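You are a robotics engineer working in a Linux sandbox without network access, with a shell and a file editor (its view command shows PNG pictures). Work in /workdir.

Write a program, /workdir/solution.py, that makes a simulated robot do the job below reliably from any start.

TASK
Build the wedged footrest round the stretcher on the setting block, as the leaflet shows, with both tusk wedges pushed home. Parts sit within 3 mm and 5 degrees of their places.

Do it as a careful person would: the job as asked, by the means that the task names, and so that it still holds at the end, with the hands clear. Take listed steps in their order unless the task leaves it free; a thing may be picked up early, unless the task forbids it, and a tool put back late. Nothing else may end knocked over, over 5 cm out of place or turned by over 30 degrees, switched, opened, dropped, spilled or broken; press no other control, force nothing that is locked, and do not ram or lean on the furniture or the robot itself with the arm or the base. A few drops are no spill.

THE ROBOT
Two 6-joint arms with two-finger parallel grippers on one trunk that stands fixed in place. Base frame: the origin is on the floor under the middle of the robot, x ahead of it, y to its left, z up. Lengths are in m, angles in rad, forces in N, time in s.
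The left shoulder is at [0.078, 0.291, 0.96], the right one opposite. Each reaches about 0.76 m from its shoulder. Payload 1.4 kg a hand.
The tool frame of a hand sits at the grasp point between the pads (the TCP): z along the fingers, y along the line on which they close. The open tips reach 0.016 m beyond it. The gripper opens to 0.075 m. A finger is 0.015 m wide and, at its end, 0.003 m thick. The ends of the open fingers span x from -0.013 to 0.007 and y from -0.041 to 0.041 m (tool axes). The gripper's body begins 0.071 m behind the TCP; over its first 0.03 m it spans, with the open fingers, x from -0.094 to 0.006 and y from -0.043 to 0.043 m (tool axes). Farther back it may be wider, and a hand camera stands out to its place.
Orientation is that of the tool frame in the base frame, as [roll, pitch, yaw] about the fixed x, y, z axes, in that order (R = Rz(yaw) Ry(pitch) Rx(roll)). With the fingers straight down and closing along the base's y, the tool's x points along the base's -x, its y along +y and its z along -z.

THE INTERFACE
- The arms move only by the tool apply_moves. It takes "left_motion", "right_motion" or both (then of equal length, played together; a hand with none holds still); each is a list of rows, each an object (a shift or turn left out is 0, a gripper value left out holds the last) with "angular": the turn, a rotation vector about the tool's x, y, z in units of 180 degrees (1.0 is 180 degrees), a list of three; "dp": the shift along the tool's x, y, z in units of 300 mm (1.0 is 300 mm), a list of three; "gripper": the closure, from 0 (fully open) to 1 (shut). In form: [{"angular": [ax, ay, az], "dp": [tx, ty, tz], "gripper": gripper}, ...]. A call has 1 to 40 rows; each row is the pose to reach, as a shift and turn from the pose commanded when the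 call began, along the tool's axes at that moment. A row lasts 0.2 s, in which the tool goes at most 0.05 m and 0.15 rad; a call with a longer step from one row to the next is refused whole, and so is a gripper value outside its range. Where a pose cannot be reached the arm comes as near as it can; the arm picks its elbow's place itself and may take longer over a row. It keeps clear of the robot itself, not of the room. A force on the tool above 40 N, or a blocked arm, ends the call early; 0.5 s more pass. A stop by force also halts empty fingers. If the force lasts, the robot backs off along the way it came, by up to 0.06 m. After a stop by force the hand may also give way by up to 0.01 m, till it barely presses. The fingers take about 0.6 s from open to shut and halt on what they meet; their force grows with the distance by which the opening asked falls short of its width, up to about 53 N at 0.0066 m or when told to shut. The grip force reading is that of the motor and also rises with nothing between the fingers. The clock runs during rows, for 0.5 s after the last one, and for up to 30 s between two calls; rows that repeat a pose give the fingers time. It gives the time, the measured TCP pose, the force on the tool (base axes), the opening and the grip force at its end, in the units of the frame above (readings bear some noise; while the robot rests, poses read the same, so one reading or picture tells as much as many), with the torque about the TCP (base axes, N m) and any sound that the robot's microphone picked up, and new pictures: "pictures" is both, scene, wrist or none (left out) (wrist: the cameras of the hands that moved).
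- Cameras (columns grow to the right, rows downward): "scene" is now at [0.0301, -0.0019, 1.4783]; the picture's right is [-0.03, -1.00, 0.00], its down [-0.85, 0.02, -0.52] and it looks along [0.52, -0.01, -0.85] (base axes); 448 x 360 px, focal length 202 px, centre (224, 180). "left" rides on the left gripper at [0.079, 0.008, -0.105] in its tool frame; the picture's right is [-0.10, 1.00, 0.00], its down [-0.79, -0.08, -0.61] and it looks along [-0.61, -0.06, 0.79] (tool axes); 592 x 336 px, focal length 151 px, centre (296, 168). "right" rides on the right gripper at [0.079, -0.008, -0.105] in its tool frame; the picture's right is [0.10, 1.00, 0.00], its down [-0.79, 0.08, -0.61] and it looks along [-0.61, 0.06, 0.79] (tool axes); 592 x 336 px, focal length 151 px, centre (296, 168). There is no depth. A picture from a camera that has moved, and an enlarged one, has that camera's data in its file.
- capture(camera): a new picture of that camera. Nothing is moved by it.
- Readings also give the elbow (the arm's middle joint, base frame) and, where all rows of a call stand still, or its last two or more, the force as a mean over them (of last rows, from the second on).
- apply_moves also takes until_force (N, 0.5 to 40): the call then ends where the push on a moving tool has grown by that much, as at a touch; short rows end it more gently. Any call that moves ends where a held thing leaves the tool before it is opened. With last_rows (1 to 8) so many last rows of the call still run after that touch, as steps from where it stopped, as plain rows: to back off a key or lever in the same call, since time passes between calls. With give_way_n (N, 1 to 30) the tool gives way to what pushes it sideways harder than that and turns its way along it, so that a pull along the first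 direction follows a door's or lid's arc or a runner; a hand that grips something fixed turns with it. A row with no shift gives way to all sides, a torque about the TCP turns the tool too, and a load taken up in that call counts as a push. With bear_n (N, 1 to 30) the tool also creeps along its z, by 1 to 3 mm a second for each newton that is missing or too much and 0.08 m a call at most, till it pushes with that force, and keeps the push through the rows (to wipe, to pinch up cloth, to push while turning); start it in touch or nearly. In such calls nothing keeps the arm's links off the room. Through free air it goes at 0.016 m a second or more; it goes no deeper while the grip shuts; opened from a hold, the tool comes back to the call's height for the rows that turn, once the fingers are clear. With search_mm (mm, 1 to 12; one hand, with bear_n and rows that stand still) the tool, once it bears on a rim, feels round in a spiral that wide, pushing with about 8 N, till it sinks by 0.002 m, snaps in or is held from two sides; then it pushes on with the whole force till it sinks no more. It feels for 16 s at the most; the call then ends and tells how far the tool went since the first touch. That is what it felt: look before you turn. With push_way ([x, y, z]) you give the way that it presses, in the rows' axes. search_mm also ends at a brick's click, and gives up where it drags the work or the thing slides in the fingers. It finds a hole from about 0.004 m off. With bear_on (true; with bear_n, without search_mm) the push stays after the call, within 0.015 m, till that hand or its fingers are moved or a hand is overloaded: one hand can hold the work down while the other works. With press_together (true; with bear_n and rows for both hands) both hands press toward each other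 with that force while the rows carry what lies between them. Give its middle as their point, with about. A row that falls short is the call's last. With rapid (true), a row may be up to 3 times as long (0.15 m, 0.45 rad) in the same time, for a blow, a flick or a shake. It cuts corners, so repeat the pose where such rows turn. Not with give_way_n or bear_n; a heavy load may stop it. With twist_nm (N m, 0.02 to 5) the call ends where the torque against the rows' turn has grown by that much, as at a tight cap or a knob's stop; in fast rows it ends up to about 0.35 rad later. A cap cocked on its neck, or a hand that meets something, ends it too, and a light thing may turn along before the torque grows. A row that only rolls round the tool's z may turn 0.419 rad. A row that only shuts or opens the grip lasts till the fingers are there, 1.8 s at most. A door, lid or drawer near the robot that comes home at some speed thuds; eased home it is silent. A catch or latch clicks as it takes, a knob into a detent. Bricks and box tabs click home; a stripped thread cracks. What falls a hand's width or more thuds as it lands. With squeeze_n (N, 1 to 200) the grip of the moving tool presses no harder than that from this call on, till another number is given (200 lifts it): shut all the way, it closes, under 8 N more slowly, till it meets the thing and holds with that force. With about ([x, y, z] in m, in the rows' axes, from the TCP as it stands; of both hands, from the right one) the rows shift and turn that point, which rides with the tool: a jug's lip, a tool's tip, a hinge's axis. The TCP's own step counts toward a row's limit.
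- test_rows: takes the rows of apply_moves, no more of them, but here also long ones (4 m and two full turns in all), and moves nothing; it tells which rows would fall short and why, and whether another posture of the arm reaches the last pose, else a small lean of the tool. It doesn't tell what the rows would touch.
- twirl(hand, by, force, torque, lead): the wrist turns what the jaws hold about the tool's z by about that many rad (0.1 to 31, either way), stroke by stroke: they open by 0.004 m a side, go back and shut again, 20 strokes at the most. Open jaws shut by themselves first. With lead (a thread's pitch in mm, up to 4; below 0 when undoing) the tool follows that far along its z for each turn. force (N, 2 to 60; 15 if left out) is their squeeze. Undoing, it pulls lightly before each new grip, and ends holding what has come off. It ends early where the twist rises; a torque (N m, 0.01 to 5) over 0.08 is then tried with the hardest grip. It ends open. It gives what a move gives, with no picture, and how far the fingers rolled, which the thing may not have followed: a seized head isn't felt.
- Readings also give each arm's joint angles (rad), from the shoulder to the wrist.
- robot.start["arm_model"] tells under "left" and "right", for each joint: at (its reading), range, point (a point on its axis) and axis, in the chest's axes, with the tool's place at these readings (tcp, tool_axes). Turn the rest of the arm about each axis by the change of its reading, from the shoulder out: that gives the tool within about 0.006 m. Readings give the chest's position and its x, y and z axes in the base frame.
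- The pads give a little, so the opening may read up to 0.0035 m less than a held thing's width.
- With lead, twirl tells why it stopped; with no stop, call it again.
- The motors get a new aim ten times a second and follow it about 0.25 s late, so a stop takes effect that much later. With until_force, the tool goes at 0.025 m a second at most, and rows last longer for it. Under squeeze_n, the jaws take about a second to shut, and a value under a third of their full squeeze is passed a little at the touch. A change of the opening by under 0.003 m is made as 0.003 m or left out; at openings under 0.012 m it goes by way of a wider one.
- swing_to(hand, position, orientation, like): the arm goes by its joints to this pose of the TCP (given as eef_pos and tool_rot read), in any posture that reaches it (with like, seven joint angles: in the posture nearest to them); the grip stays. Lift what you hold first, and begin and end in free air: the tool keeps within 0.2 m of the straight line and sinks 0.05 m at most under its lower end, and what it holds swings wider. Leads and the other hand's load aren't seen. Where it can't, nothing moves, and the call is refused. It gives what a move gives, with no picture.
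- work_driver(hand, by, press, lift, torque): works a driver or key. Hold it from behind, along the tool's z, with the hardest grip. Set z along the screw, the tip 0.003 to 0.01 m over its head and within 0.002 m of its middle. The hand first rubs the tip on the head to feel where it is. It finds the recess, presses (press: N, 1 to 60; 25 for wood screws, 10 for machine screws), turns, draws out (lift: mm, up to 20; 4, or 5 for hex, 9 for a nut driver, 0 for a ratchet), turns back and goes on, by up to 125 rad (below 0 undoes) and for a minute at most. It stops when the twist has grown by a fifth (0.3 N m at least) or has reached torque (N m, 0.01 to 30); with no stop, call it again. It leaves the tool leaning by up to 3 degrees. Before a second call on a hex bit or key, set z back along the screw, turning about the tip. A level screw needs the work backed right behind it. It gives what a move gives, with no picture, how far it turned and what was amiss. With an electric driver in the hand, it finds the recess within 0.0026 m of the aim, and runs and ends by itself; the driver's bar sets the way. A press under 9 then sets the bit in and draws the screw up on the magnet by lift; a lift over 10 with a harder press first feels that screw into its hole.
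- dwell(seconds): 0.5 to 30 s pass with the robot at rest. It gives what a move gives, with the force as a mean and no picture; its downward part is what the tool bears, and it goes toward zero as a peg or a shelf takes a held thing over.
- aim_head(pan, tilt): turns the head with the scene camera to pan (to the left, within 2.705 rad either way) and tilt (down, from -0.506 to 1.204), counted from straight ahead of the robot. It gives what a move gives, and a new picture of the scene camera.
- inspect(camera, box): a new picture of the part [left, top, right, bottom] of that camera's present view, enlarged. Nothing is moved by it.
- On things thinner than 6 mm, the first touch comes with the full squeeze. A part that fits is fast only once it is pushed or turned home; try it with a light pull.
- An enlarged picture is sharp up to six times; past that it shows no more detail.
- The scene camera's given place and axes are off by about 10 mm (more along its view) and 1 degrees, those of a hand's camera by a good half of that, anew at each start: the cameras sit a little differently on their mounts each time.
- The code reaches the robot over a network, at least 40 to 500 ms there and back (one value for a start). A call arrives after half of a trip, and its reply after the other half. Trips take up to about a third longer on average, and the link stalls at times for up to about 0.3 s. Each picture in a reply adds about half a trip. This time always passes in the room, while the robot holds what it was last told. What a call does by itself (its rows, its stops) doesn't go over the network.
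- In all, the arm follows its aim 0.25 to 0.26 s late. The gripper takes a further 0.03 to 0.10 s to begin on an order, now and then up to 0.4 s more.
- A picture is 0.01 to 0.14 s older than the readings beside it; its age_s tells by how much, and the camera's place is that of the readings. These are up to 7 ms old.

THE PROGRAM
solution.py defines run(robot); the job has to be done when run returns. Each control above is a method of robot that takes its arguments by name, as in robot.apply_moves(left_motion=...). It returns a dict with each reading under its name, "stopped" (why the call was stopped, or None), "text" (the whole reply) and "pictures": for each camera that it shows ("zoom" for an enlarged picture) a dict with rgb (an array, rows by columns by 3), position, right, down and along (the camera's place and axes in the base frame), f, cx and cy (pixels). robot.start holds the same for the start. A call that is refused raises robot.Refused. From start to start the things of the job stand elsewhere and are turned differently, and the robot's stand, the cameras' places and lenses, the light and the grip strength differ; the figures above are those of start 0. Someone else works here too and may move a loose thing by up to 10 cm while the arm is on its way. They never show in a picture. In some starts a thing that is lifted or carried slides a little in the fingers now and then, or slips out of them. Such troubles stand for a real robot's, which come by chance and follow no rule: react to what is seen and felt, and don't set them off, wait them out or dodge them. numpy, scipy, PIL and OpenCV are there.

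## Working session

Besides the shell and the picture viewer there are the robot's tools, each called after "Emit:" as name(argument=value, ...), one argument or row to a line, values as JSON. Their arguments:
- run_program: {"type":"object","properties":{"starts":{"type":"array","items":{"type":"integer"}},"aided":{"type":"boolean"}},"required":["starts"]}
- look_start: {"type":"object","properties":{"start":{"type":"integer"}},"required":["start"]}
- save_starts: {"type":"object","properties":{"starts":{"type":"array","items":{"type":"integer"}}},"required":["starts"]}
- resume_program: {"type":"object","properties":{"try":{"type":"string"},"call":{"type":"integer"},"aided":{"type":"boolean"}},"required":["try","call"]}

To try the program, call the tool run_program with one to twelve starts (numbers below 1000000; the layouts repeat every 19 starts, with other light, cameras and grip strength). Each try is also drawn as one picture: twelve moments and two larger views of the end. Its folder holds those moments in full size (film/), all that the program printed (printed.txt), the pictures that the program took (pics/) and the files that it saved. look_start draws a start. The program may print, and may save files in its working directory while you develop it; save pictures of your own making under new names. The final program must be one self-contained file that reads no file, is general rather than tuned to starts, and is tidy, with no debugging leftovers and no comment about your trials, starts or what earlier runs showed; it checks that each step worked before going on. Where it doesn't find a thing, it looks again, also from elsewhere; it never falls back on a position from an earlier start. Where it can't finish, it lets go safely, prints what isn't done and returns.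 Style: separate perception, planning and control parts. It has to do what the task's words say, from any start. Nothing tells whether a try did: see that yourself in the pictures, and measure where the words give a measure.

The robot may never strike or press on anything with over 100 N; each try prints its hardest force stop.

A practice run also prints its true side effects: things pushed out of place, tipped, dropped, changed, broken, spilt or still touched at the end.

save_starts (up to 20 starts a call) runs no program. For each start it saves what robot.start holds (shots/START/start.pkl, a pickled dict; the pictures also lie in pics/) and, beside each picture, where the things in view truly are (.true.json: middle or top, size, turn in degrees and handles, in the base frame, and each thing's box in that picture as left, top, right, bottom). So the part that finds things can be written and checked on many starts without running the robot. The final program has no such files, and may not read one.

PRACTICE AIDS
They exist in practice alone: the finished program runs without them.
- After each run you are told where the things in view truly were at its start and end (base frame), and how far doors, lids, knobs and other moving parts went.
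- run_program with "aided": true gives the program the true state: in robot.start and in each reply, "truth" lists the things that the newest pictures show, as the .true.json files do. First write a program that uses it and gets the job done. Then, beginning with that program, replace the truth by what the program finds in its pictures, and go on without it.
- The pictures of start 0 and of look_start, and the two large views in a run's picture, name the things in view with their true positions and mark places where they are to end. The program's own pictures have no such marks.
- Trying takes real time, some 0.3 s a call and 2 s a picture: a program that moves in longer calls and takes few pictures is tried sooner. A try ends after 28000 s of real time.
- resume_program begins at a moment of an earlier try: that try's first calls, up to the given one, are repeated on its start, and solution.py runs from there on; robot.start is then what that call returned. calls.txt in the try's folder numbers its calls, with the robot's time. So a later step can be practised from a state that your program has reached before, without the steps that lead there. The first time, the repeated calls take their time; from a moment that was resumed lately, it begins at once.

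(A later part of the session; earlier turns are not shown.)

View /workdir/start0/pics/000_scene.png

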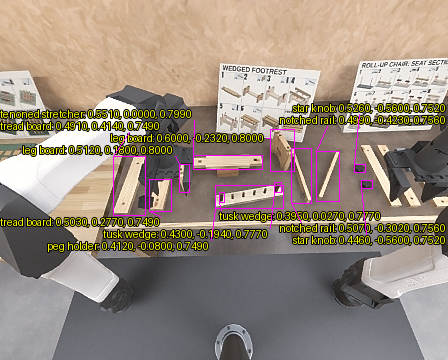

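```bash
cd /workdir; cut -c1-230 runs/011_start0/dbg.txt | head -150
```

```text
mount left [-8.6  5.2  4.8 -0.8 -0.4 -0.1]
mount right [-0.5 -5.3 -3.8  0.1 -0.4  0.3]
scene (0.9690553745928339, 1228) [ 2.7  2.6  1.7  1.9 -0.8  0.5]
[7] plan leg [512. 180. 800.] ('left', array([-0., -3., 46.]), 'tilt', 20, 'yaw', 4, 0, 'lean', 0, 1) (0.0s)
[9] look l hand[-6.6  0.7  8.4  0.9 -1.1 -1.2] leg:0.95/110 rai:1.00/12 tre:0.90/78 leg:0.90/108 tre:1.00/87 str:0.98/143 |  (1.3s)
[10]   move l err[-0.   0.6  2.3  0.5 -0.3 -0.2] lag[ 0.  -0.4 -1.4 -0.3  0.2  0.1]
[11] look l hand[-0.7 -1.2 -0.5 -0.1 -0.1 -0.3] leg:0.83/184 tre:1.00/127 leg:0.94/16 tre:1.00/103 str:0.99/157 |  (0.8s)
[12]   move l err[ 0.6 -0.2  2.1  0.1 -0.2 -0.2] lag[-0.4 -0.3 -2.6 -0.4  0.3  0.2]
[13]   move l err[ 1.1 -0.1  1.9 -0.1  0.   0.1] lag[-1.  -0.2 -3.7 -0.3  0.3  0.2]
[14]   move l err[-0.4  0.3  0.1 -0.1  0.2  0.1] lag[-0.8 -0.4 -3.8 -0.2  0.2  0.1]
[15] opening 0 [0.0196]
[16]   move l err[ 0.1  0.1 -3.5  0.   0.4  0. ] lag[-0.1 -0.1  2.1 -0.  -0.2 -0. ]
[17]   move l err[-1.8 -0.6 -0.3  0.1  0.2 -0.1] lag[ 1.   0.3  2.3 -0.1 -0.4  0. ]
[18] look l hand[ 0.4  0.5  0.3 -0.1 -0.1  0. ] leg:0.86/185 rai:1.00/7 tre:1.00/100 leg:0.97/98 tre:1.00/104 str:1.00/154 |  (1.0s)
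[20] look l hand[ 0.5  0.7 -0.2  0.1 -0.   0.2] leg:0.88/184 rai:0.95/19 tre:0.99/92 leg:0.98/162 tre:1.00/36 str:0.99/169 |  (0.9s)
[21]   move l err[0.3 1.7 1.8 0.1 0.1 0.2] lag[-0.2 -1.  -1.1 -0.1 -0.  -0.1]
[23] look l hand[-0.4  0.7 -0.1  0.1  0.1  0. ] leg:0.91/338 wed:1.00/13 rai:1.00/11 tre:0.94/116 leg:0.98/133 peg:1.00/9 peg:1.00/8 str:1.00/426 peg:1.00/39 |  (1.5s)
[24]   move l err[ 1.3  0.3  5.5  0.2 -0.4  0.1] lag[-1.  -1.2 -4.4 -0.2  0.2 -0.2]
[25]   move l err[-0.5  0.7 -0.   0.1 -0.1  0. ] lag[-0.7 -1.6 -4.3 -0.3  0.3 -0.2]
[26]   move l err[ 0.5  0.3  0.5  0.1 -0.3  0. ] lag[-1.  -1.8 -4.6 -0.3  0.5 -0.2]
[27]   move l err[ 0.3  0.2  0.1  0.1 -0.2  0. ] lag[-1.1 -1.9 -4.6 -0.3  0.6 -0.2]
[28]   move l err[ 0.1 -0.3  2.2 -0.1  0.  -0. ] lag[-1.2 -1.7 -5.9 -0.3  0.6 -0.2]
[29]   move l err[-0.3  2.   0.4 -0.2  0.  -0.2] lag[-1.  -2.9 -5.9 -0.2  0.6 -0.1]
[30]   move l err[-0.1  2.6 -0.   0.4  0.  -0.2] lag[-1.  -4.4 -5.9 -0.4  0.6  0.1]
[32] look l hand[-0.2  0.7  0.5  0.1  0.  -0.1] leg:0.93/326 wed:1.00/16 rai:1.00/8 tre:1.00/108 leg:0.95/105 peg:1.00/9 peg:1.00/9 peg:1.00/9 str:0.99/435 peg:1.00/46 |  (1.5s)
LINE [58.5601 -0.0438  0.6251  0.0129  0.5133 -0.3302]
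[33]   move l err[-0.2  3.6  0.8  0.6  0.  -0.1] lag[-0.8 -6.6 -5.9 -0.8  0.6  0.2]
STEP [55.0389 -0.2765  0.8218 -0.0426  0.6151 -0.1206]
[34]   move l err[-0.7  0.3  0.5  0.1  0.1 -0.2] lag[-0.4 -6.7 -7.4 -0.8  0.5  0.3]
STEP [48.3153 -0.8279  0.4788 -0.1391  0.0757 -0.2011]
[35]   move l err[-1.1 -0.1  0.7  0.1  0.  -0. ] lag[ 0.3 -6.6 -7.4 -0.9  0.5  0.3]
STEP [43.9136 -1.1277  0.6793 -0.0204  0.0745 -0.0304]
[36]   move l err[-0.1  1.7  0.4 -0.   0.1  0.2] lag[ 0.3 -7.6 -7.4 -0.9  0.4  0.2]
STEP [41.632  -0.2057  0.357  -0.1292 -0.0375  0.1595]
[38] look l hand[ 0.2  1.3  0.3  0.2  0.  -0. ] leg:0.91/305 wed:1.00/14 rai:1.00/9 tre:1.00/105 leg:0.94/116 peg:1.00/9 peg:1.00/9 str:1.00/418 peg:1.00/43 |  (1.6s)
THREAD [42.47    0.5245  0.0235 -0.1705  0.1066  0.1369]
[38] plan leg [ 601. -235.  800.] ('right', array([-0., -4., 45.]), 'tilt', 30, 'yaw', 17, 0, 'lean', 0, 1) (0.0s)
[40] look r hand[-7.5 -2.3  3.4  0.8  1.9 -3.7] leg:0.96/76 rai:0.93/45 leg:0.97/104 str:1.00/124 | leg[-0.6  2.7  0.   0.   0.  -0.6] (1.4s)
[41]   move r err[-1.3 -1.3  1.1 -0.   0.1 -0.3] lag[ 0.8  0.8 -0.6  0.  -0.1  0.2]
[42] look r hand[ 0.3 -0.2 -0.6  0.   0.2  0. ] leg:0.97/34 rai:0.99/73 leg:0.88/171 str:1.00/143 |  (0.8s)
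[43]   move r err[ 0.2 -0.2 -0.3 -0.  -0.1 -0.2] lag[ 0.7  0.9 -0.4  0.  -0.   0.3]
[44]   move r err[-0.1 -0.5  2.7  0.1 -0.  -0. ] lag[ 0.7  1.2 -2.1 -0.  -0.   0.4]
[45]   move r err[ 1.3  0.2  2.4  0.1 -0.3 -0.2] lag[-0.1  1.1 -3.5 -0.1  0.1  0.5]
[46]   move r err[ 0.1 -0.3 -0.2  0.1 -0.2 -0.1] lag[-0.1  1.3 -3.5 -0.2  0.3  0.5]
[47] opening 0 [0.0196]
[48]   move r err[ 0.3 -1.5 -3.8 -0.   0.6 -0.1] lag[-0.2  0.9  2.3  0.  -0.4  0.1]
[49]   move r err[-0.6 -0.6  0.5 -0.   0.  -0.1] lag[ 0.2  1.2  2.   0.  -0.4  0.1]
[50] look r hand[-0.5  0.9 -0.6 -0.1  0.1  0.1] leg:0.99/68 rai:1.00/43 leg:0.96/170 str:0.99/162 |  (1.0s)
[52] look r hand[-0.4 -0.1 -0.3  0.   0.1  0. ] leg:0.98/118 rai:1.00/81 leg:0.95/171 str:0.99/182 |  (1.0s)
[53]   move r err[-1.5  0.1  1.2 -0.   0.   0.1] lag[ 0.9 -0.  -0.7  0.  -0.  -0. ]
[55] look r hand[-0.4  1.   0.7 -0.  -0.1  0.1] leg:0.95/241 rai:0.99/79 leg:0.96/314 wed:0.95/20 peg:1.00/8 str:0.99/405 peg:1.00/40 |  (1.6s)
[56]   move r err[ 1.5  0.9  3.1 -0.  -0.2 -0.1] lag[ 0.  -0.6 -2.6  0.   0.1  0. ]
[57]   move r err[-0.4 -0.7 -0.2 -0.1 -0.1 -0.2] lag[ 0.2 -0.2 -2.5  0.1  0.2  0.2]
[58]   move r err[ 0.6  0.4  1.5  0.  -0.2  0.2] lag[-0.1 -0.5 -3.4  0.1  0.3  0. ]
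[59]   move r err[ 0.6  0.5  1.1  0.  -0.2  0.2] lag[-0.5 -0.8 -3.4  0.1  0.4 -0.1]
[60]   move r err[-0.3 -0.1 -0.4  0.2  0.1 -0.2] lag[-0.3 -0.7 -3.4 -0.   0.3 -0. ]
[61]   move r err[ 0.   0.5  2.5  0.1 -0.1 -0.1] lag[-0.3 -1.1 -4.9 -0.1  0.4  0. ]
[62]   move r err[ 0.5 -1.6  0.6  0.1  0.1 -0. ] lag[-0.7 -0.1 -4.9 -0.2  0.3  0. ]
[63]   move r err[ 0.2 -2.8  0.6  0.1  0.1  0.1] lag[-0.8  1.6 -4.9 -0.2  0.3 -0. ]
[65] look r hand[ 0.5 -0.1  0.7 -0.  -0.2 -0.1] leg:0.97/209 wed:1.00/10 rai:0.99/72 leg:0.95/308 wed:1.00/13 peg:1.00/7 peg:1.00/9 str:1.00/415 peg:1.00/45 |  (1.6s)
LINE [58.5069  0.9198  0.938  -0.055   0.0109 -0.1279]
[66]   move r err[ 0.6 -2.9  0.5 -0.4 -0.1 -0.2] lag[-1.2  3.4 -6.4  0.   0.4  0.1]
LINE [57.2856  0.6608  0.5505  0.0916 -0.4311 -0.1508]
[67]   move r err[ 0.5 -3.8  0.8 -1.  -0.2 -0.1] lag[-1.5  5.6 -6.4  0.7  0.5  0.2]
STEP [55.5895  0.6756  0.8731  0.1936 -1.0232 -0.145 ]
[68]   move r err[ 0.2 -1.2  0.5 -0.4  0.1  0.3] lag[-1.6  6.3 -7.9  0.9  0.4 -0. ]
STEP [49.4745  0.1145  0.5476 -0.0732 -0.4099  0.3359]
[69]   move r err[ 0.1 -3.9  0.4 -0.5 -0.1  0. ] lag[-1.6  8.7 -7.9  1.2  0.5 -0. ]
STEP [48.2563  0.1885  0.4428  0.1113 -0.4653  0.0247]
[70]   move r err[-1.6  3.6  0.7 -0.1 -0.2 -0. ] lag[-0.7  6.5 -7.9  1.2  0.6 -0. ]
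STEP [36.4416 -1.5051  0.7272  0.1737 -0.0755 -0.0007]
[72] look r hand[ 0.7 -0.7  0.8 -0.1 -0.2 -0. ] leg:0.97/232 rai:0.96/53 leg:0.97/277 peg:1.00/9 str:1.00/373 peg:1.00/38 |  (1.8s)
THREAD [37.8639 -1.2912  0.6732 -0.2345 -0.2595  0.4339]
[73]   move l err[-0.8  2.6  0.9  0.4  0.4  0.2] lag[ 0.8 -9.2 -7.4 -1.1  0.2  0.1] r err[-0.7 -0.   0.4  0.   0.2 -0. ] lag[-0.3  6.5 -7.9  1.2  0.5 -0. ]
[74]   move l err[-0.1  1.7  0.7  0.6  0.2 -0.1] lag[  0.9 -10.2  -8.9  -1.4   0.    0.1] r err[ 0.5 -1.7  0.6 -0.4  0.1 -0.1] lag[-0.6  7.6 -7.9  1.5  0.4  0.1]
[75]   move l err[-0.3  5.6  0.9  1.1  0.1  0.1] lag[  1.1 -13.6  -8.9  -2.1  -0.1   0.1] r err[ 0.3 -1.   0.3 -0.1  0.2 -0.1] lag[-0.7  8.2 -7.9  1.5  0.3  0.1]
[76]   move l err[-0.6 -0.8  0.5  0.1 -0.  -0.1] lag[  1.4 -13.1 -10.4  -2.1  -0.1   0.1] r err[ 0.3 -5.7  0.9 -0.8  0.1 -0.2] lag[-0.9 11.6 -7.9  2.   0.2  0.2]
[77]   move l err[-0.4 -2.9  0.6 -0.1 -0.  -0.2] lag[  1.6 -11.4 -10.4  -2.1  -0.    0.2] r err[ 0.8  0.3  0.6 -0.3 -0.1  0. ] lag[-1.4 11.4 -9.4  2.2  0.3  0.2]
[78]   move l err[-0.3 -1.7  0.7 -0.4 -0.1 -0.2] lag[  1.8 -10.4 -10.4  -1.8   0.    0.3] r err[ 0.3  2.7  0.3  0.5 -0.3  0. ] lag[-1.5  9.8 -9.4  1.9  0.4  0.2]
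[79]   move l err[-0.2 -0.6  0.9 -0.9 -0.3 -0.2] lag[  1.9   0.1 -10.4  -1.3   0.2   0.5] r err[ 0.2  1.9  0.6  1.1 -0.6  0.6] lag[-1.7 -1.5 -9.4  1.2  0.8 -0.2]
[80]   move l err[-0.3 -0.8  0.8 -0.8 -0.3 -0.2] lag[  2.1  -0.2 -11.9  -0.8   0.4   0.6] r err[ 0.1  2.1  0.3  1.1 -0.4  0.6] lag[-1.7 -2.  -9.4  0.5  1.  -0.5]
[82] look l hand[ 0.8  4.7 -0.   0.4 -0.  -0. ] leg:0.89/293 tre:1.00/75 leg:0.96/258 peg:1.00/10 str:0.98/288 peg:1.00/37 | tre[-0.1  1.8  0.   0.   0.  -0.1] str[-0.2  2.1  0.   0.   0.   0.2] peg[-0.3  1.3  0.   0.   0.   0.1] 
CLOSE left [ 0.0653  0.5629  0.1216 -0.066  -0.1935 -0.0687] -2.364449380829684
[84] look r hand[ 0.6 -1.2  1.3 -0.5 -0.1 -0.3] leg:0.95/293 rai:1.00/22 leg:0.95/274 str:0.97/289 peg:1.00/25 |  (2.9s)
CLOSE right [ 0.3756 -0.8006  0.8424 -0.5918  0.2702 -0.042 ] -2.05172145516914
[85]   move l err[ 0.5  2.1  0.  -0.1  0.1  0.2] lag[  1.8  -2.3 -11.9  -0.8   0.3   0.4] r err[-0.2  1.7  0.9  0.5  0.2  0. ] lag[ -1.6  -2.1 -10.9   0.2   0.9  -0.5]
[86]   move l err[ 0.4  1.9  0.  -0.1  0.1  0.2] lag[  1.5  -3.3 -11.9  -0.7   0.2   0.3] r err[-0.1  1.7  0.9  0.5  0.1 -0. ] lag[ -1.5  -3.2 -12.4  -0.1   0.8  -0.5]
[87]   move l err[ 0.4  1.8  0.  -0.1  0.   0.1] lag[  1.2  -4.3 -11.9  -0.7   0.2   0.2] r err[-0.   1.6  0.8  0.5  0.  -0. ] lag[ -1.5  -4.2 -13.9  -0.4   0.8  -0.5]
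[89] look l hand[ 0.9  5.   0.2  0.6 -0.   0.1] leg:0.90/294 tre:0.99/75 leg:0.96/258 peg:1.00/8 str:0.96/292 peg:1.00/36 |  (2.1s)
CLOSE left [ 0.0092  0.6403  0.1047 -0.0917 -0.0156  0.1312] -2.1444651235692795
[91] look r hand[ 0.3 -1.6  1.1 -0.4 -0.1 -0.3] leg:0.96/294 rai:0.95/21 leg:0.96/273 str:0.97/288 peg:1.00/25 |  (2.9s)
CLOSE right [ 0.2822 -0.8122  0.9485 -0.3843  0.4395  0.0114] -1.8255061981604472
[92]   move l err[0.5 1.5 0.6 0.2 0.  0.3] lag[  0.9  -5.2 -11.9  -0.8   0.2   0. ] r err[-0.5  1.4  0.8  0.5 -0.2  0.1] lag[ -1.2  -5.1 -15.   -0.7   0.9  -0.5]
[93]   move l err[ 0.3  1.4  0.3  0.2 -0.1  0.4] lag[  0.7  -6.  -11.9  -1.    0.3  -0.2] r err[-0.5  1.4  0.8  0.5 -0.2  0.1] lag[ -0.9  -6.  -15.   -1.    1.1  -0.6]
[94]   move l err[ 0.3  1.3  0.3  0.2 -0.1  0.3] lag[  0.5  -6.7 -11.9  -1.1   0.4  -0.4] r err[-0.4  1.4  0.9  0.4 -0.2  0.1] lag[ -0.6  -6.8 -15.   -1.2   1.2  -0.7]
[96] look l hand[ 1.   5.5 -0.1  0.6 -0.   0.1] leg:0.92/292 tre:0.99/75 leg:0.96/256 peg:1.00/8 str:0.97/291 peg:1.00/36 |  (2.0s)
CLOSE left [ 0.1235  0.6258  0.0563 -0.1423  0.1552  0.2358] -1.821440005166796
[98] look r hand[ 0.3 -1.8  0.9 -0.5 -0.  -0.3] leg:0.93/283 rai:0.96/23 leg:0.97/272 str:0.97/288 peg:1.00/25 |  (2.6s)
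CLOSE right [ 0.3762 -0.6678  0.6366 -0.454   0.3479  0.0876] -1.7769045804244783
[99]   move l err[ 0.5  0.9  0.3  0.2 -0.1  0.4] lag[  0.2  -7.3 -11.9  -1.2   0.4  -0.6] r err[-0.7  1.7  1.  -0.1  0.4  0.1] lag[ -0.2  -7.8 -15.   -1.2   1.   -0.7]
[100]   move l err[0.6 0.8 0.1 0.3 0.  0.3] lag[ -0.2  -8.1 -11.9  -1.4   0.4  -0.8] r err[-0.5  1.5  0.7 -0.1  0.4  0.1] lag[  0.1  -8.5 -15.   -1.1   0.7  -0.8]
[101]   move l err[0.6 0.7 0.2 0.3 0.  0.3] lag[ -0.5  -8.7 -11.9  -1.6   0.4  -0.9] r err[-0.6  1.3  0.7  0.1 -0.1  0.2] lag[  0.5  -9.1 -15.   -1.2   0.8  -0.9]
[103] look l hand[ 0.8  6.1 -0.2  0.7 -0.1  0.2] leg:0.91/292 tre:1.00/75 leg:0.96/255 peg:1.00/8 str:0.98/286 peg:1.00/36 |  (1.9s)
CLOSE left [ 0.0679  0.5166  0.2094 -0.1914  0.356   0.2094] -1.509702689682194
[105] look r hand[ 0.7 -2.2  0.8 -0.5  0.  -0.3] leg:0.92/279 rai:1.00/23 leg:0.97/272 str:0.97/290 peg:1.00/25 |  (2.6s)
CLOSE right [ 0.3906 -0.6593  0.8431 -0.3525  0.0927  0.1053] -1.320594947931125
[106]   move l err[ 0.2  0.8 -0.   0.4 -0.1  0.2] lag[ -0.6  -9.4 -11.9  -1.8   0.4  -1.1] r err[-0.5  1.2  0.7  0.2  0.   0.1] lag[  0.8  -9.6 -15.   -1.3   0.8  -1. ]
[107]   move l err[ 0.2  0.7 -0.1  0.3 -0.1  0.3] lag[ -0.7  -9.9 -11.9  -2.    0.5  -1.3] r err[-0.5  1.2  0.8  0.2  0.   0.1] lag[  1.  -10.2 -15.   -1.5   0.7  -1. ]
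[108]   move l err[ 0.3  0.7 -0.1  0.3 -0.1  0.3] lag[ -0.9 -10.5 -11.9  -2.2   0.6  -1.4] r err[-0.4  1.   0.7  0.2  0.   0.1] lag[  1.3 -10.6 -15.   -1.6   0.7  -1. ]
[110] look l hand[ 1.   6.3 -0.1  0.9 -0.   0.2] leg:0.92/293 tre:1.00/75 leg:0.96/255 str:0.98/287 peg:1.00/36 |  (2.0s)
CLOSE left [ 0.1508  0.5476  0.2113 -0.1636  0.368   0.2247] -1.1088186491036667
[112] look r hand[ 0.7 -2.5  0.7 -0.5 -0.  -0.3] leg:0.91/265 rai:1.00/21 leg:0.97/275 str:0.98/289 peg:1.00/25 |  (2.6s)
CLOSE right [ 0.466  -0.5265  0.561  -0.4013  0.1141  0.0312] -1.076503516666886
[113]   move l err[ 0.7  4.3  0.2  0.9 -0.1  0.2] lag[0. 0. 0. 0. 0. 0.] r err[ 0.4 -3.   0.2 -0.7 -0.2 -0.3] lag[0. 0. 0. 0. 0. 0.]
[114] opening 0.0276 [0.0274, 0.0274]
[115]   move l err[-0.2  1.2 -4.   0.1  0.3  0.1] lag[ 0.1 -0.7  2.4 -0.1 -0.2 -0.1]
[116]   move l err[ 0.2  0.3  2.2 -0.1 -0.3  0. ] lag[-0.  -0.9  1.1 -0.  -0.  -0.1]
[118] look l hand[ 0.4  0.1 -0.4  0.1 -0.   0. ] leg:0.91/336 rai:0.97/38 tre:1.00/24 leg:0.97/379 str:0.97/315 peg:1.00/20 |  (1.6s)
LEGS [array([-100.8156,   -0.1743,    1.5051]), array([100.6545,   0.4772,   0.8598])] -0.7095444276379262
[119]   move r err[-1.3 -0.5 -5.9 -0.1  0.2 -0.1] lag[ 0.8  0.3  3.5  0.1 -0.1  0. ]
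[120]   move r err[ 0.6  0.2 -3.5  0.   0.1 -0. ] lag[ 0.4  0.1  5.6  0.  -0.2  0.1]
[122] look r hand[-0.3  0.3  0.3  0.  -0.2 -0.1] leg:0.96/447 tre:0.80/5 leg:0.94/327 tre:1.00/30 str:0.97/318 peg:1.00/19 |  (1.7s)
LEGS [array([-101.0961,    0.3512,    0.929 ]), array([100.1584,   0.1995,   1.2264])] -0.20867586719965434
[122] plan wedge [ 430. -194.  777.] ('right', array([ 5.,  0., 32.]), 'tilt', -20, 'yaw', -81, -90, 'lean', 0, 1) (0.0s)
[125] look r hand[-0.9  2.   0.1 -0.1 -0.   0.1] rai:1.00/13 leg:0.92/241 wed:1.00/13 peg:1.00/8 peg:1.00/8 str:1.00/103 peg:1.00/88 |  (1.0s)
[126]   move r err[-0.3 -0.   2.9 -0.  -0.2  0. ] lag[ 0.2  0.  -1.7  0.   0.1 -0. ]
[128] look r hand[-0.3  0.2 -0.4  0.  -0.1  0. ] leg:0.86/253 wed:0.99/80 peg:1.00/10 peg:1.00/10 str:0.95/85 peg:1.00/163 |  (1.5s)
[129]   move r err[-1.3 -0.5 -0.8  0.1  0.3  0.2] lag[ 1.   0.3 -1.3 -0.  -0.1 -0.1]
[130]   move r err[-0.4 -0.7 -0.4 -0.   0.2  0.1] lag[ 1.2  0.7 -1.3 -0.  -0.2 -0.2]
[131]   move r err[ 1.8  1.1  0.8  0.  -0.4 -0.4] lag[ 0.1  0.1 -1.7 -0.1  0.1  0. ]
[132]   move r err[ 0.5 -0.1  0.4  0.  -0.  -0. ] lag[-0.2  0.1 -1.9 -0.1  0.1  0. ]
[133] opening 0 [0.0107]
[134]   move r err[-1.3  0.5 -3.7 -0.   0.3  0.1] lag[ 0.8 -0.3  2.2  0.  -0.2 -0.1]
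[135]   move r err[-0.4 -0.3 -2.7 -0.   0.1 -0.1] lag[ 1.  -0.1  3.8  0.  -0.2 -0. ]
[136] look r hand[ 1.  -0.2 -0.7  0.1 -0.1  0.1] rai:1.00/31 wed:0.98/45 peg:1.00/56 | wed[-0.1 -0.   1.6  0.3  0.5  0. ] (0.9s)
[139] look r hand[ 0.8 -1.1 -0.2 -0.1 -0.1 -0.1] wed:1.00/29 leg:0.92/471 wed:1.00/77 peg:1.00/10 peg:1.00/8 peg:1.00/6 peg:1.00/6 str:0.98/128 peg:0.99/149 | str[-0.4  1.3  0.   0.   0.   0.3] (1.6s)
INS wedge [ 2.2704  0.8445 71.1529  0.9871 -0.5391 -0.361 ]
[140]   move r err[-1.1 -1.4  1.6 -0.3 -0.3 -0.2] lag[ 0.6  0.8 -0.9  0.2  0.2  0.1]
[143] look r hand[-0.2 -0.1 -0.4 -0.1  0.2 -0. ] leg:0.97/190 wed:1.00/23 leg:0.94/685 wed:0.95/80 peg:1.00/11 peg:1.00/12 peg:1.00/13 peg:1.00/17 str:0.98/292 peg:0.99/181 |  (2.2s)
INS wedge [ 0.429  -1.685  51.6025 -0.1717  0.8288 -0.1766]
[144]   move r err[-0.3 -0.1  2.1  0.3  0.2 -0.1] lag[ 0.8  0.9 -2.2 -0.   0.1  0.2]
[145]   move r err[ 0.3 -0.3  1.5  0.3  0.2  0.1] lag[ 0.7  1.1 -3.  -0.2 -0.1  0.1]
[146]   move r err[-1.5 -0.6 -4.3 -0.2  0.3  0. ] lag[ 1.6  1.5 -0.5 -0.1 -0.3  0.1]
[147]   move r err[-0.4  0.3 -2.4 -0.2 -0.1  0.1] lag[ 1.8  1.3  1.   0.  -0.2  0.1]
[150] look r hand[ 0.2 -0.1 -0.3 -0.   0.  -0.1] leg:0.96/192 wed:1.00/10 leg:0.93/660 wed:0.88/67 peg:1.00/12 peg:1.00/13 peg:1.00/15 peg:1.00/18 str:0.99/289 peg:1.00/180 |  (2.3s)
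INS wedge [-0.0155 -0.1062 37.4608  0.0899  0.1456  0.003 ]
[151]   move r err[-0.1  0.1  0.3  0.1 -0.1  0. ] lag[ 1.9  1.3  1.  -0.  -0.2  0.1]
   down 37 [-0.2119 -0.0031 37.3583  0.0903  0.1448  0.0029] [-0.8 -0.3  0.3]
[152]   move r err[ 0.9  0.3  2.8  0.2 -0.3 -0.1] lag[ 1.6  1.2  1.  -0.1 -0.1  0.1]
   down 32 [-0.4509  1.1117 34.828   0.2996  0.215  -0.0788] [ 0.6 -0.4  0.6]
```

View /workdir/runs/011_start0/film.png

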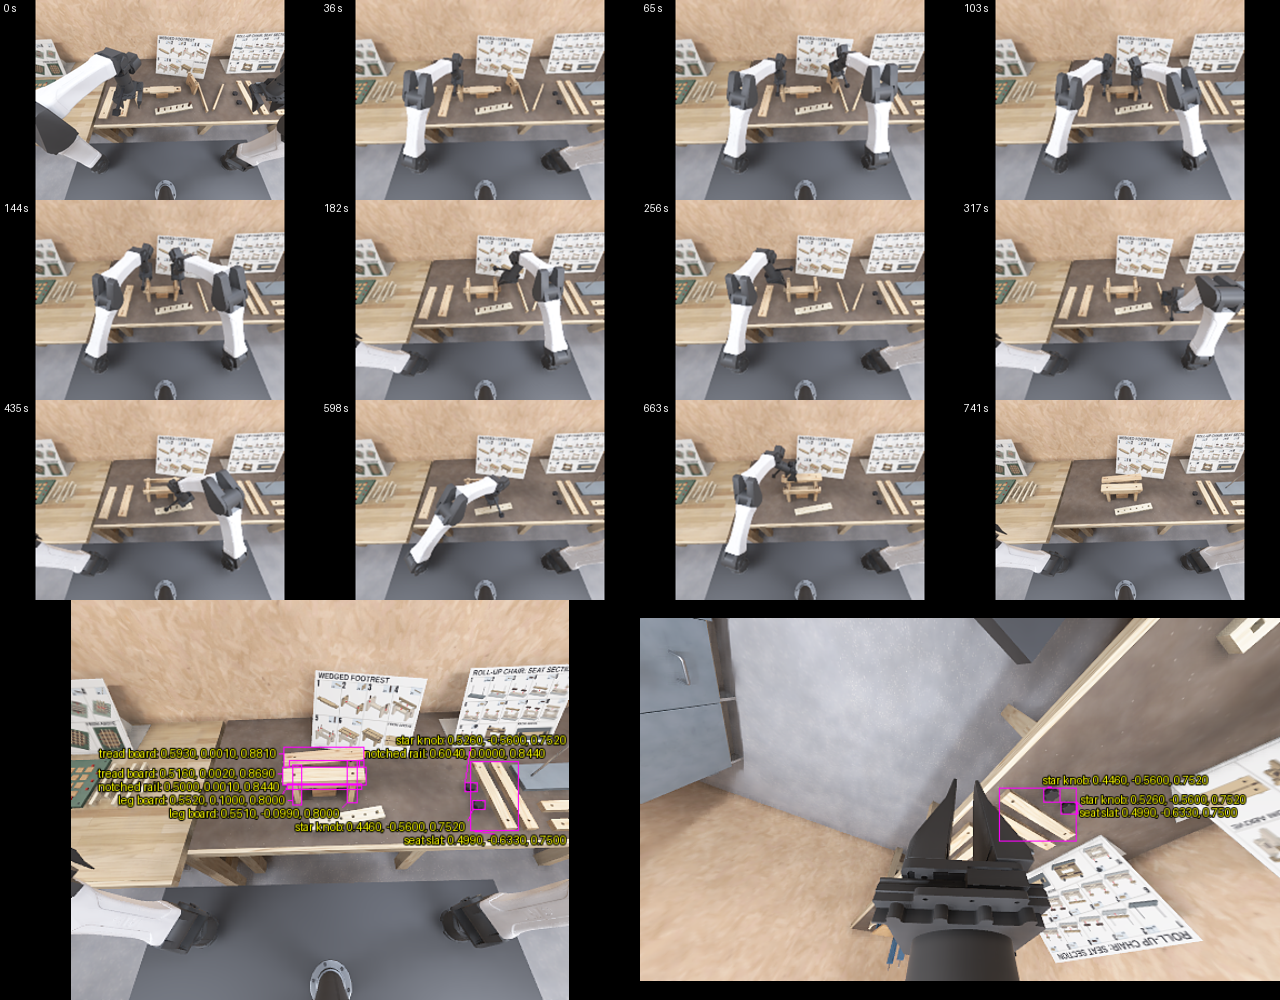

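```bash
cd /workdir; cut -c1-150 runs/011_start0/dbg.txt | grep -v 'look ' | sed -n '150,520p' | grep -v '^\[.*move' | awk '{$1=$1};1' | cut -c1-110 | sed -E 's/([0-9]\.[0-9])[0-9]+/\1/g'
```

```text
INS wedge [ 0.4 -0.1 -2.2 0.0 -0.4 -0.2]
[185] plan wedge [395. 27. 777.] ('left', array([ 3., 0., 32.]), 'tilt', -9, 'yaw', -82, 90, 'lean', 0, 1) (0.
[196] opening 0 [0.0]
INS wedge [-0.9 -9.8 72.5 -0.1 0.2 -0.4]
INS wedge [ 0.3 -3.4 55.1 -0.7 -0.3 -0.3]
INS wedge [-0.0 0.2 38.0 -0.3 -0.3 0.0]
down 37 [-0.7 -0.2 35.4 0.0 0.1 0.4] [-5.2 0.6 -1. ]
down 32 [-0.7 -0.4 31.3 0.0 0.1 0.4] [-1.3 0.7 0. ]
down 27 [-0.8 -0.2 29.4 0.1 0.1 0.4] [ 1.8 -0.8 -0.4]
down 22 [-1.1 0.2 28.7 0.2 -0.1 0.1] [ 4.6 -1.4 0.4]
down 17 [-0.7 -0.1 21.0 0.0 -0.0 -0.0] [ 0.4 0.1 -0.1]
down 12 [-0.8 -0.2 14.1 0.2 -0.1 -0.0] [-2.5 0. -0.2]
down 7 [ 0.0 -0.1 11.8 -0.0 -0.0 0.0] [-0.8 0.3 0.2]
down 2 [-0.2 0.1 8.6 -0.0 -0.1 0.0] [0.1 0.6 1.1]
down -3 [ 0.1 0.0 5.0 -0.0 -0.1 -0.0] [-1.5 0.8 0.1]
INS wedge [-0.4 0.2 5.6 -0.0 0.0 0.1]
push 6 [-1.6 0.1 0.5 0.0 0.2 -0.0 ] [0. 0.1 4.9]
INS wedge [-0.2 0.1 1.8 0.0 -0.0 -0.1]
push 12 [-0.8 -0.5 -1.1 0.1 -0.0 -0.0 ] [1.6 0.3 9.9]
INS wedge [-0.2 0.3 0.2 0.0 -0.2 -0.0]
push 18 [-1.2 -0.9 -2.6 -0.3 -0.2 -0.1] [-0.2 1.2 14.7]
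INS wedge [-0.4 0.3 -1.0 0.0 -0.1 -0.1]
push 24 [-1.4 -0.4 -4.0 -0.3 -0.0 -0.0] [-1.9 2. 21.7]
INS wedge [-0.5 0.4 -2.1 0.1 -0.2 -0.2]
[242] opening 0.0 [0.0]
INS wedge [-0.0 0.4 -2.1 0.8 -0.1 -0.4 ]
[247] plan rail [ 507. -303. 756.] ('right', array([-46., 0., 7.]), 'tilt', 50, 'yaw', 4, 90, 'lean', 6, 1) (0
[258] opening 0 [0.0]
INS rail [ 5.1 -6.8 61.0 5.9 -0.2 -0.4]
INS rail [ 0.5 -0.8 40.7 5.2 -0.2 -0.1]
INS rail [-0.3 -0.3 37.7 5.8 0.5 0.0]
down 32 [-1.5 2.2 33.4 5.8 0.3 0.1] [-1.8 0.2 -0.8]
down 27 [-2.3 -1.0 22.0 4.8 -0.0 0.3] [ 4.2 1.2 -0.3]
down 22 [ 0.9 -1.1 16.8 5.1 -0.1 -0.0] [6.1 1. 0.1]
down 17 [ 0.4 1.4 12.8 5.8 0.0 -0.0] [-0.8 -0.3 -0.4]
down 12 [-0.0 1.3 11.5 5.9 0.1 -0.0] [ 1.1 -0.8 -0.4]
down 7 [ 0.0 1.6 10.9 6.0 0.2 -0.0] [ 1.2 -0.4 -0.7]
down 2 [ 0.1 1.9 9.9 6.1 0.4 -0.0] [-1.3 -1.4 2.5]
down -3 [-1.0 1.0 9.2 6.4 0.6 0.0] [ 1. -0.3 2.8]
INS rail [-1.2 0.7 7.8 6.5 -0.1 -0.1]
[288] opening 0.0 [0.0]
INS rail [-0.3 0.3 0.2 1.4 0.0 0.1]
[292] plan rail [ 499. -423. 756.] ('right', array([ 4., -0., 9.]), 'tilt', 30, 'yaw', -32, 90, 'lean', 0, 1) 
[300] opening 0 [0.0]
INS rail [-1.0 1.1 66.2 0.2 0.0 -0.0]
INS rail [-0.4 -1.3 40.2 -0.2 -0.7 0.0]
INS rail [-0.1 0.6 35.4 0.3 0.2 -0.1]
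down 32 [-0.8 1.8 37.7 0.6 0.1 0.2] [-0.8 0.1 0.6]
down 27 [-0.3 0.3 27.6 0.2 0.1 0.1] [1.4 0.9 0. ]
down 22 [-0.2 0.1 25.4 0.0 -0.0 0.1] [-0.2 0.5 -1.1]
down 17 [-0.3 0.3 24.2 0.0 -0.0 0.1] [0.1 0. 0.4]
down 12 [ 0.7 0.8 17.0 -0.0 -0.0 0.1 ] [-5.7 -1. -1.1]
down 7 [ 0.1 0.6 11.3 0.1 0.0 0.1] [ 1.3 0.2 -0.5]
down 2 [-1.6 -0.5 7.7 0.2 0.0 0.2] [4.9 1.8 1.1]
down -3 [0.7 0.7 3.9 0.1 0.0 0.0] [-3.7 -0.7 -0.3]
INS rail [0.1 0.4 4.9 0.3 0.1 0.0]
[330] opening 0.0 [0.0]
INS rail [-0.0 1.1 0.1 0.9 -0.0 -0.0]
[334] plan peg [ 422. -145. 765.] ('right', array([-4., -1., 21.]), 'tilt', 29, 'yaw', -67, 15, 'lean', 0, 1) 
[343] opening 0 [0.0]
INS peg [-0.8 -1.2 61.1 0.0 -0.0 -0.4 ]
INS peg [ 0.7 -2.8 29.7 -0.7 -0.5 -0.1]
INS peg [-0.5 -0.4 26.2 -0.0 -0.0 0.2]
down 22 [-0.5 1.2 22.8 0.2 0.2 -0.0] [0.3 0.6 0.4]
down 17 [-0.1 1.1 16.6 0.3 0.2 -0.0] [2. 0.4 0.2]
down 12 [-0.4 1.2 12.9 0.3 0.2 -0.0] [ 0.1 -0.5 0.5]
down 7 [-0.2 1.3 9.6 0.3 0.3 -0.0] [ 0.6 1.1 -0.6]
down 2 [-0.2 1.2 4.2 0.4 0.4 -0.0] [0.9 0.7 0.2]
down -3 [-0.8 1.0 3.1 0.2 0.3 0.0] [-0.7 -0.8 1.1]
INS peg [-0.5 1.8 3.3 0.2 0.4 0.0 ]
[370] opening 0.0 [0.0]
INS peg [-0.6 1.5 0.0 1.6 0.7 0.0]
[375] plan peg [ 416. -103. 765.] ('right', array([-3., -1., 22.]), 'tilt', 20, 'yaw', -66, 0, 'lean', 0, 1) (
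[384] opening 0 [0.0]
INS peg [-1.5 -1.6 56.6 0.1 -0.2 0.0]
INS peg [-0.0 -1.7 33.0 -0.2 -0.4 -0.0]
INS peg [ 0.4 0.8 29.4 0.0 0.0 0.0]
down 22 [ 1.3 -2.0 23.7 -0.7 -0.2 0.0] [1. 0.1 0.3]
down 17 [ 0.4 -0.9 20.9 -0.3 -0.1 0.1] [0.3 0.4 0. ]
down 12 [-0.8 0.9 17.6 0.0 0.1 -0.1] [0.3 0.7 0.9]
down 7 [-0.4 1.0 13.4 0.0 0.1 -0.1 ] [ 0.3 0.3 -0.9]
down 2 [-0.6 0.7 5.2 0.1 0.1 -0.1] [-1.9 0. -0.6]
down -3 [ 0.1 1.2 3.5 0.1 0.1 -0.1] [-0.3 0.4 0.6]
INS peg [ 0.0 1.6 4.2 0.3 0.2 -0.1]
[416] opening 0.0 [0.0]
INS peg [-0.0 1.2 0.4 3.4 0.6 -0.1]
[421] plan peg [401. -15. 765.] ('left', array([-1., -5., 20.]), 'tilt', 40, 'yaw', -6, -45, 'lean', 0, 1) (0.
[432] opening 0 [0.0]
INS peg [ 2.6 -2.4 60.1 -0.1 -0.3 0.2]
INS peg [ 0.2 -1.4 38.6 -0.1 0.2 0.4]
INS peg [-0.5 -0.3 23.6 -0.1 0.0 -0.2]
down 22 [-0.0 -0.4 21.3 0.0 0.0 -0.2 ] [ 1. -0.8 0.8]
down 17 [ 0.3 0.2 19.6 0.2 -0.1 -0.3] [-0.4 -0.1 1. ]
down 12 [ 1.0 -0.0 12.6 0.0 -0.1 -0.2 ] [-0.7 -0.1 1. ]
down 7 [ 0.6 0.0 7.3 0.2 -0.1 -0.2] [0.7 0. 0.5]
down 2 [ 0.5 0.0 2.2 0.0 -0.1 -0.2] [ 0.1 0.3 -0.1]
down -3 [ 0.9 0.5 0.3 0.1 -0.2 -0.2 ] [1. 0.3 3.3]
INS peg [ 0.5 0.6 0.7 0.2 -0.2 -0.2]
[460] opening 0.0 [0.0]
INS peg [ 0.7 0.6 0.4 -0.1 -0.0 -0.2]
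[465] plan peg [407. -59. 766.] ('left', array([ 1., -3., 22.]), 'tilt', 20, 'yaw', 25, -30, 'lean', 0, 1) (0.
[474] opening 0 [0.0]
INS peg [ 0.3 -1.2 54.7 -0.7 0.3 0.2]
INS peg [ 0.6 0.2 33.3 -0.4 0.2 -0.1 ]
INS peg [-0.7 -1.1 23.3 -0.6 0.8 0.3]
down 22 [-0.6 -0.2 20.8 -0.0 0.2 0.3] [ 1.2 -0.5 0.2]
down 17 [ 0.0 -0.6 15.8 -0.0 -0.0 0.1] [ 0.5 -1.5 0.5]
down 12 [-0.0 -0.5 11.9 0.0 -0.1 0.2] [ 0.1 -0.5 -0.4]
down 7 [ 0.1 -0.4 10.3 0.0 -0.1 0.2 ] [0.6 0.6 0.2]
down 2 [ 0.1 -0.5 6.0 0.1 -0.2 0.1] [ 0.8 -0.2 0. ]
down -3 [ 0.5 -0.6 3.1 0.1 -0.1 -0.1] [ 0.3 -0.8 0.4]
INS peg [ 0.4 -0.4 4.4 0.3 -0.1 -0.0]
[502] opening 0.0 [0.0]
INS peg [ 0.6 0.0 1.2 0.4 -0.5 -0.0]
[507] plan tread [504. 278. 749.] ('left', array([-46., 0., 8.]), 'tilt', 50, 'yaw', -5, -90, 'lean', 6, 1) (0
[515] opening 0 [0.0]
INS tread [-10.3 -9.5 36.8 5.1 3.4 -0.0]
INS tread [-1.3 0.2 25.1 5.4 0.6 0.0]
INS tread [ 0.7 0.8 28.4 6.0 -0.0 -0.0]
down 18 [-0.0 1.0 24.1 5.7 -0.0 0.0] [-6.5 1.7 -2.2]
down 13 [ 1.4 1.5 21.0 6.0 -0.6 -0.2] [ 2.2 0.4 -0.2]
down 8 [ 1.5 2.1 21.0 6.6 -0.7 -0.1] [ 3.9 -1.4 2.9]
down 3 [ 2.4 1.8 20.6 6.7 -0.7 -0.2] [ 1.7 -0.5 2.8]
down -2 [ 2.7 1.8 20.5 7.0 -0.8 -0.1] [-1.7 1.2 1. ]
down -7 [ 2.2 2.7 20.0 7.2 -0.8 -0.3] [ 0.8 -0.8 2.5]
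INS tread [ 2.7 2.6 21.0 7.2 -0.8 -0.3]
[541] opening 0.0 [0.0]
INS tread [-0.5 5.1 13.1 8.5 -1.5 2.1]
[545] plan tread [492. 415. 749.] ('left', array([-5., 0., 9.]), 'tilt', 40, 'yaw', -4, -90, 'lean', 0, 1) (0.
[557] opening 0 [0.0]
INS tread [-0.9 -1.9 47.7 -0.9 1.0 0.0]
INS tread [ 2.0 -1.6 27.2 -0.2 0.6 0.0 ]
INS tread [ 1.3 0.0 19.5 -0.1 0.0 0.0]
down 18 [ 0.1 0.2 17.2 -0.0 0.0 0.2] [ 0.6 -0.8 -1.4]
down 13 [ 0.2 0.0 14.4 0.3 -0.3 0.0] [ 1.6 -0.2 -1. ]
down 8 [-0.6 -0.4 9.6 0.2 -0.2 -0.0] [-0.5 -0.4 -0.5]
down 3 [-0.7 -0.2 6.1 0.2 -0.2 0.0] [ 0.4 -0.2 -0.5]
down -2 [-0.2 -0.7 1.9 0.2 -0.2 -0.0] [-0.6 -0.2 -0.8]
down -7 [-0.2 -0.2 1.2 0.0 -0.2 0.0 ] [ 4. -1.1 1.1]
INS tread [-0.4 0.4 0.9 -0.3 -0.1 0.0]
[581] opening 0.0 [0.0]
INS tread [-0.9 -0.5 0.8 0.0 0.1 -0.0]
END 586 941
```

```bash
cd /workdir; cat dev/e4.py | head -70; echo ------; sed -n 1,70p dev/e5.py; echo; cut -c1-200 runs/010_start0/dbg.txt | head -5; cut -c1-200 runs/009_start0/dbg.txt | head -5; ls runs/008_start1 runs/007_start0 | head -30
```

```text
from scipy.spatial.transform import Rotation as Rot
DOWN=np.diag([-1.,1,-1])
def ori(yaw=0,tilt=0,roll=0): return rotation(Z*yaw*DEG)@rotation(-Y*tilt*DEG)@rotation(X*roll*DEG)@DOWN
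def read(r,h): return pose(r[h+'_eef_pos'],Rot.from_euler('xyz',r[h+'_tool_rot']).as_matrix())
def run(robot):
    import sys; sys.stdout=open('dbg.txt','w',buffering=1); R=Rec(robot)
    try: body(R)
    finally: R.save()
def body(R):
    C={h:Chain(R.start,h) for h in('left','right')}; Q={}
    def swing(h,T):
        q=C[h].solve(T)[0]; like=np.zeros(7); like[Chain.READINGS]=(q-C[h].zeros)*C[h].signs
        R.tag={'q':{h:q}}; t=_time.time()
        r=R.swing_to(hand=h,position=list(map(float,T[:3,3])),orientation=list(map(float,Rot.from_matrix(T[:3,:3]).as_euler('xyz'))),like=list(map(float,like)))
        Q[h]=q; print('swing',h,r['clock'],round(_time.time()-t,2),(C[h].solve(read(r,h))[0]-q)*1e3,r['stopped']); return r
    def go(goals,n=None,hold=0,**kw):
        if n is None:
            n=1
            for h,q in goals.items():
                T=C[h].tool(np.linspace(Q[h],q,21)); d=np.array([difference(a,b) for a,b in zip(T[1:],T[:-1])])
                n=max(n,int(np.ceil(20*max(np.linalg.norm(d[:,:3],axis=1).max()/0.04,np.linalg.norm(d[:,3:],axis=1).max()/0.13))))
        a={}
        for h,q in goals.items():
            T=inverse(C[h].tool(Q[h]))@C[h].tool(np.linspace(Q[h],q,n+1)[1:])
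            rows=[{'dp':list(map(float,t[:3,3]/0.3)),'angular':list(map(float,rotation_vector(t[:3,:3])/np.pi))} for t in T]
            a[h+'_motion']=rows+[rows[-1]]*hold; Q[h]=q.copy()
        R.tag={'q':dict(goals)}
        r=R.apply_moves(**a,**kw)
        for h,q in goals.items(): print(len(R.log)-1,h,r['clock'],np.round((C[h].solve(read(r,h))[0]-q)*1e3,1),r[h+'_wrist_force'],r['stopped'] or '', 'SHORT' if 'reach' in r['text'] else '')
        return r
    sg={'left':1,'right':-1}
    park={h:pose([0.15,sg[h]*0.55,1.0],ori(sg[h]*60)) for h in C}
    for h in C:
        r=swing(h,shifted(read(R.start,h),[0,0,0.001]))
    print(r['text'])
    go({h:C[h].solve(park[h])[0] for h in C})
    R.capture(camera='scene')
    for box in([110,110,260,230],[230,110,380,230]): R.inspect(camera='scene',box=box)
    rng=np.random.default_rng(1)
    for h in C:
        k=0
        while k<16:
            yaw=rng.choice([0,0,-90,-90,90,rng.uniform(-60,60)])*sg[h]; tilt=rng.uniform(-25,0) if yaw*sg[h]==90 else rng.uniform(0,42)
            T=pose([rng.uniform(0.3,0.56),sg[h]*rng.uniform(-0.08,0.3),rng.uniform(0.93,0.96)],ori(yaw,tilt))
            q,room=C[h].solve(T)
            if room<0.1: continue
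            path=C[h].tool(np.linspace(Q[h],q,20))
            if path[:,2,3].min()<0.925 or path[:,0,3].max()>0.58: continue
            go({h:q},pictures='wrist'); k+=1
            if k in(5,11):
                for j in range(6):
                    for s in(1,-1):
                        q2=q.copy(); q2[j]+=s*0.04; go({h:q2}); go({h:q},pictures='wrist')
        go({h:C[h].solve(park[h])[0]})
    q0={h:C[h].solve(pose([0.42,sg[h]*0.2,0.95],ori(0,20)))[0] for h in C}
    go(q0)
    for step in(0.002,0.004):
        x=0
        for s in [1]*9+[-1]*12+[1]*3:
            x+=s*step; go({h:q0[h]+x*np.array([1,1,-1,1,1,1]) for h in C})
    for i in range(12):
        d=rng.normal(0,0.02,6); go({h:q0[h]+d for h in C},n=[1,3,6][i%3]); r=R.dwell(seconds=1.0)
        print('   dwell',[np.round((C[h].solve(read(r,h))[0]-Q[h])*1e3,1) for h in C])
------
from scipy.spatial.transform import Rotation as Rot
DOWN=np.diag([-1.,1,-1])
def ori(yaw=0,tilt=0,roll=0): return rotation(Z*yaw*DEG)@rotation(-Y*tilt*DEG)@rotation(X*roll*DEG)@DOWN
def read(r,h): return pose(r[h+'_eef_pos'],Rot.from_euler('xyz',r[h+'_tool_rot']).as_matrix())
def run(robot):
    import sys; sys.stdout=open('dbg.txt','w',buffering=1); R=Rec(robot)
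    try: body(R)
    finally: R.save()
def body(R):
    C={h:Chain(R.start,h) for h in('left','right')}; Q={}
    def swing(h,T):
        q=C[h].solve(T)[0]; like=np.zeros(7); like[Chain.READINGS]=(q-C[h].zeros)*C[h].signs
        R.tag={'q':{h:q}}; t=_time.time()
        r=R.swing_to(hand=h,position=list(map(float,T[:3,3])),orientation=list(map(float,Rot.from_matrix(T[:3,:3]).as_euler('xyz'))),like=list(map(float,like)))
        Q[h]=q; print('swing',h,r['clock'],round(_time.time()-t,2),(C[h].solve(read(r,h))[0]-q)*1e3,r['stopped']); return r
    def go(goals,n=None,hold=0,**kw):
        if n is None:
            n=1
            for h,q in goals.items():
                T=C[h].tool(np.linspace(Q[h],q,21)); d=np.array([difference(a,b) for a,b in zip(T[1:],T[:-1])])
                n=max(n,int(np.ceil(20*max(np.linalg.norm(d[:,:3],axis=1).max()/0.04,np.linalg.norm(d[:,3:],axis=1).max()/0.13))))
        a={}
        for h,q in goals.items():
            T=inverse(C[h].tool(Q[h]))@C[h].tool(np.linspace(Q[h],q,n+1)[1:])
            rows=[{'dp':list(map(float,t[:3,3]/0.3)),'angular':list(map(float,rotation_vector(t[:3,:3])/np.pi))} for t in T]
            a[h+'_motion']=rows+[rows[-1]]*hold; Q[h]=q.copy()
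        R.tag={'q':dict(goals)}
        r=R.apply_moves(**a,**kw)
        for h,q in goals.items(): print(len(R.log)-1,h,r['clock'],np.round((C[h].solve(read(r,h))[0]-q)*1e3,1),r[h+'_wrist_force'],r['stopped'] or '', 'SHORT' if 'reach' in r['text'] else '')
        return r

    sg={'left':1,'right':-1}
    for h in C: r=swing(h,shifted(read(R.start,h),[0,0,0.001]))
    T0={'left':pose([0.45,0.2,0.95],ori(0,20)),'right':pose([0.5,-0.12,0.95],ori(90,30))}
    go({h:C[h].solve(T0[h])[0] for h in C})
    def path(offs,joint=False,name=''):
        a={}
        for h in C:
            q0=C[h].solve(T0[h])[0]
            Ts=[C[h].tool(q0+o) if joint else shifted(T0[h],np.array(o)*MM) for o in offs]
            B=inverse(C[h].tool(Q[h]))
            a[h+'_motion']=[{'dp':list(map(float,(B@t)[:3,3]/0.3)),'angular':list(map(float,rotation_vector((B@t)[:3,:3])/np.pi))} for t in Ts]
            Q[h]=C[h].solve(Ts[-1])[0]
        R.tag={'q':dict(Q)}
        return R.apply_moves(**a)
    def show(name,r): print(name,*[np.round(np.r_[difference(read(r,h),C[h].tool(Q[h]))[:3]*1e3,difference(read(r,h),C[h].tool(Q[h]))[3:]/DEG],1) for h in C])
    for k in range(2):
        path([(0,30,20)]); show('fast',path([(0,0,0)]))
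        for i in range(4): show(' dwell',R.dwell(seconds=0.5))
    for n in(1,4,12):
        for k in range(5):
            path([(0,0,20)]); show(f'down{n}',path([(0,0,20-20*(i+1)/n) for i in range(n)]+[(0,0,0)]*2))
    for n in(10,):
        for k in range(5):
            path([(15,15,15)]); show(f'diag{n}',path([(15-15*(i+1)/n,)*3 for i in range(n)]+[(0,0,0)]*2))
    rng=np.random.default_rng(0)
    for amp,n,per in((0.016,10,2),(0.014,20,4),(0.012,20,2)):
        for k in range(5):
            path([rng.normal(0,6,3)])
            show(f'dither{amp,n,per}',path([amp*(1-0.8*i/n)*np.cos(2*np.pi*i/per)*np.array([1,1,-1,1,1,1]) for i in range(n)]+[np.zeros(6)]*2,True))
    for k in range(3):
        path([(0,0,20)])
        for z in range(18,-1,-3): show(f'step{z}',path([(0,0,z)]))

mount left [-8.6  5.3  4.8 -0.8 -0.4 -0.1]
mount right [-0.5 -5.3 -3.8  0.1 -0.4  0.3]
scene (0.9698697068403909, 1228) [ 2.8  2.5  1.8  1.9 -0.8  0.5]
[7] plan leg [512. 180. 800.] ('left', array([-0., -3., 46.]), 'tilt', 20, 'yaw', 4, 0, 'lean', 0, 1) (0.0s)
[9] look l hand[-6.6  1.   8.5  0.9 -1.2 -1.2] leg:0.96/112 rai:1.00/12 tre:0.90/78 leg:0.97/108 tre:1.00/86 str:0.97/143 |  (1.1s)
mount left [-8.6  5.3  4.8 -0.8 -0.4 -0.1]
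mount right [-0.5 -5.3 -3.8  0.1 -0.4  0.3]
Traceback (most recent call last):
  File "solution.py", line 1476, in run
    try: _run(R)
runs/007_start0:
calls.txt
dbg.txt
film
film.png
log.pkl
pics
printed.txt
solution.py

runs/008_start1:
calls.txt
dbg.txt
film
film.png
log.pkl
pics
printed.txt
solution.py
```

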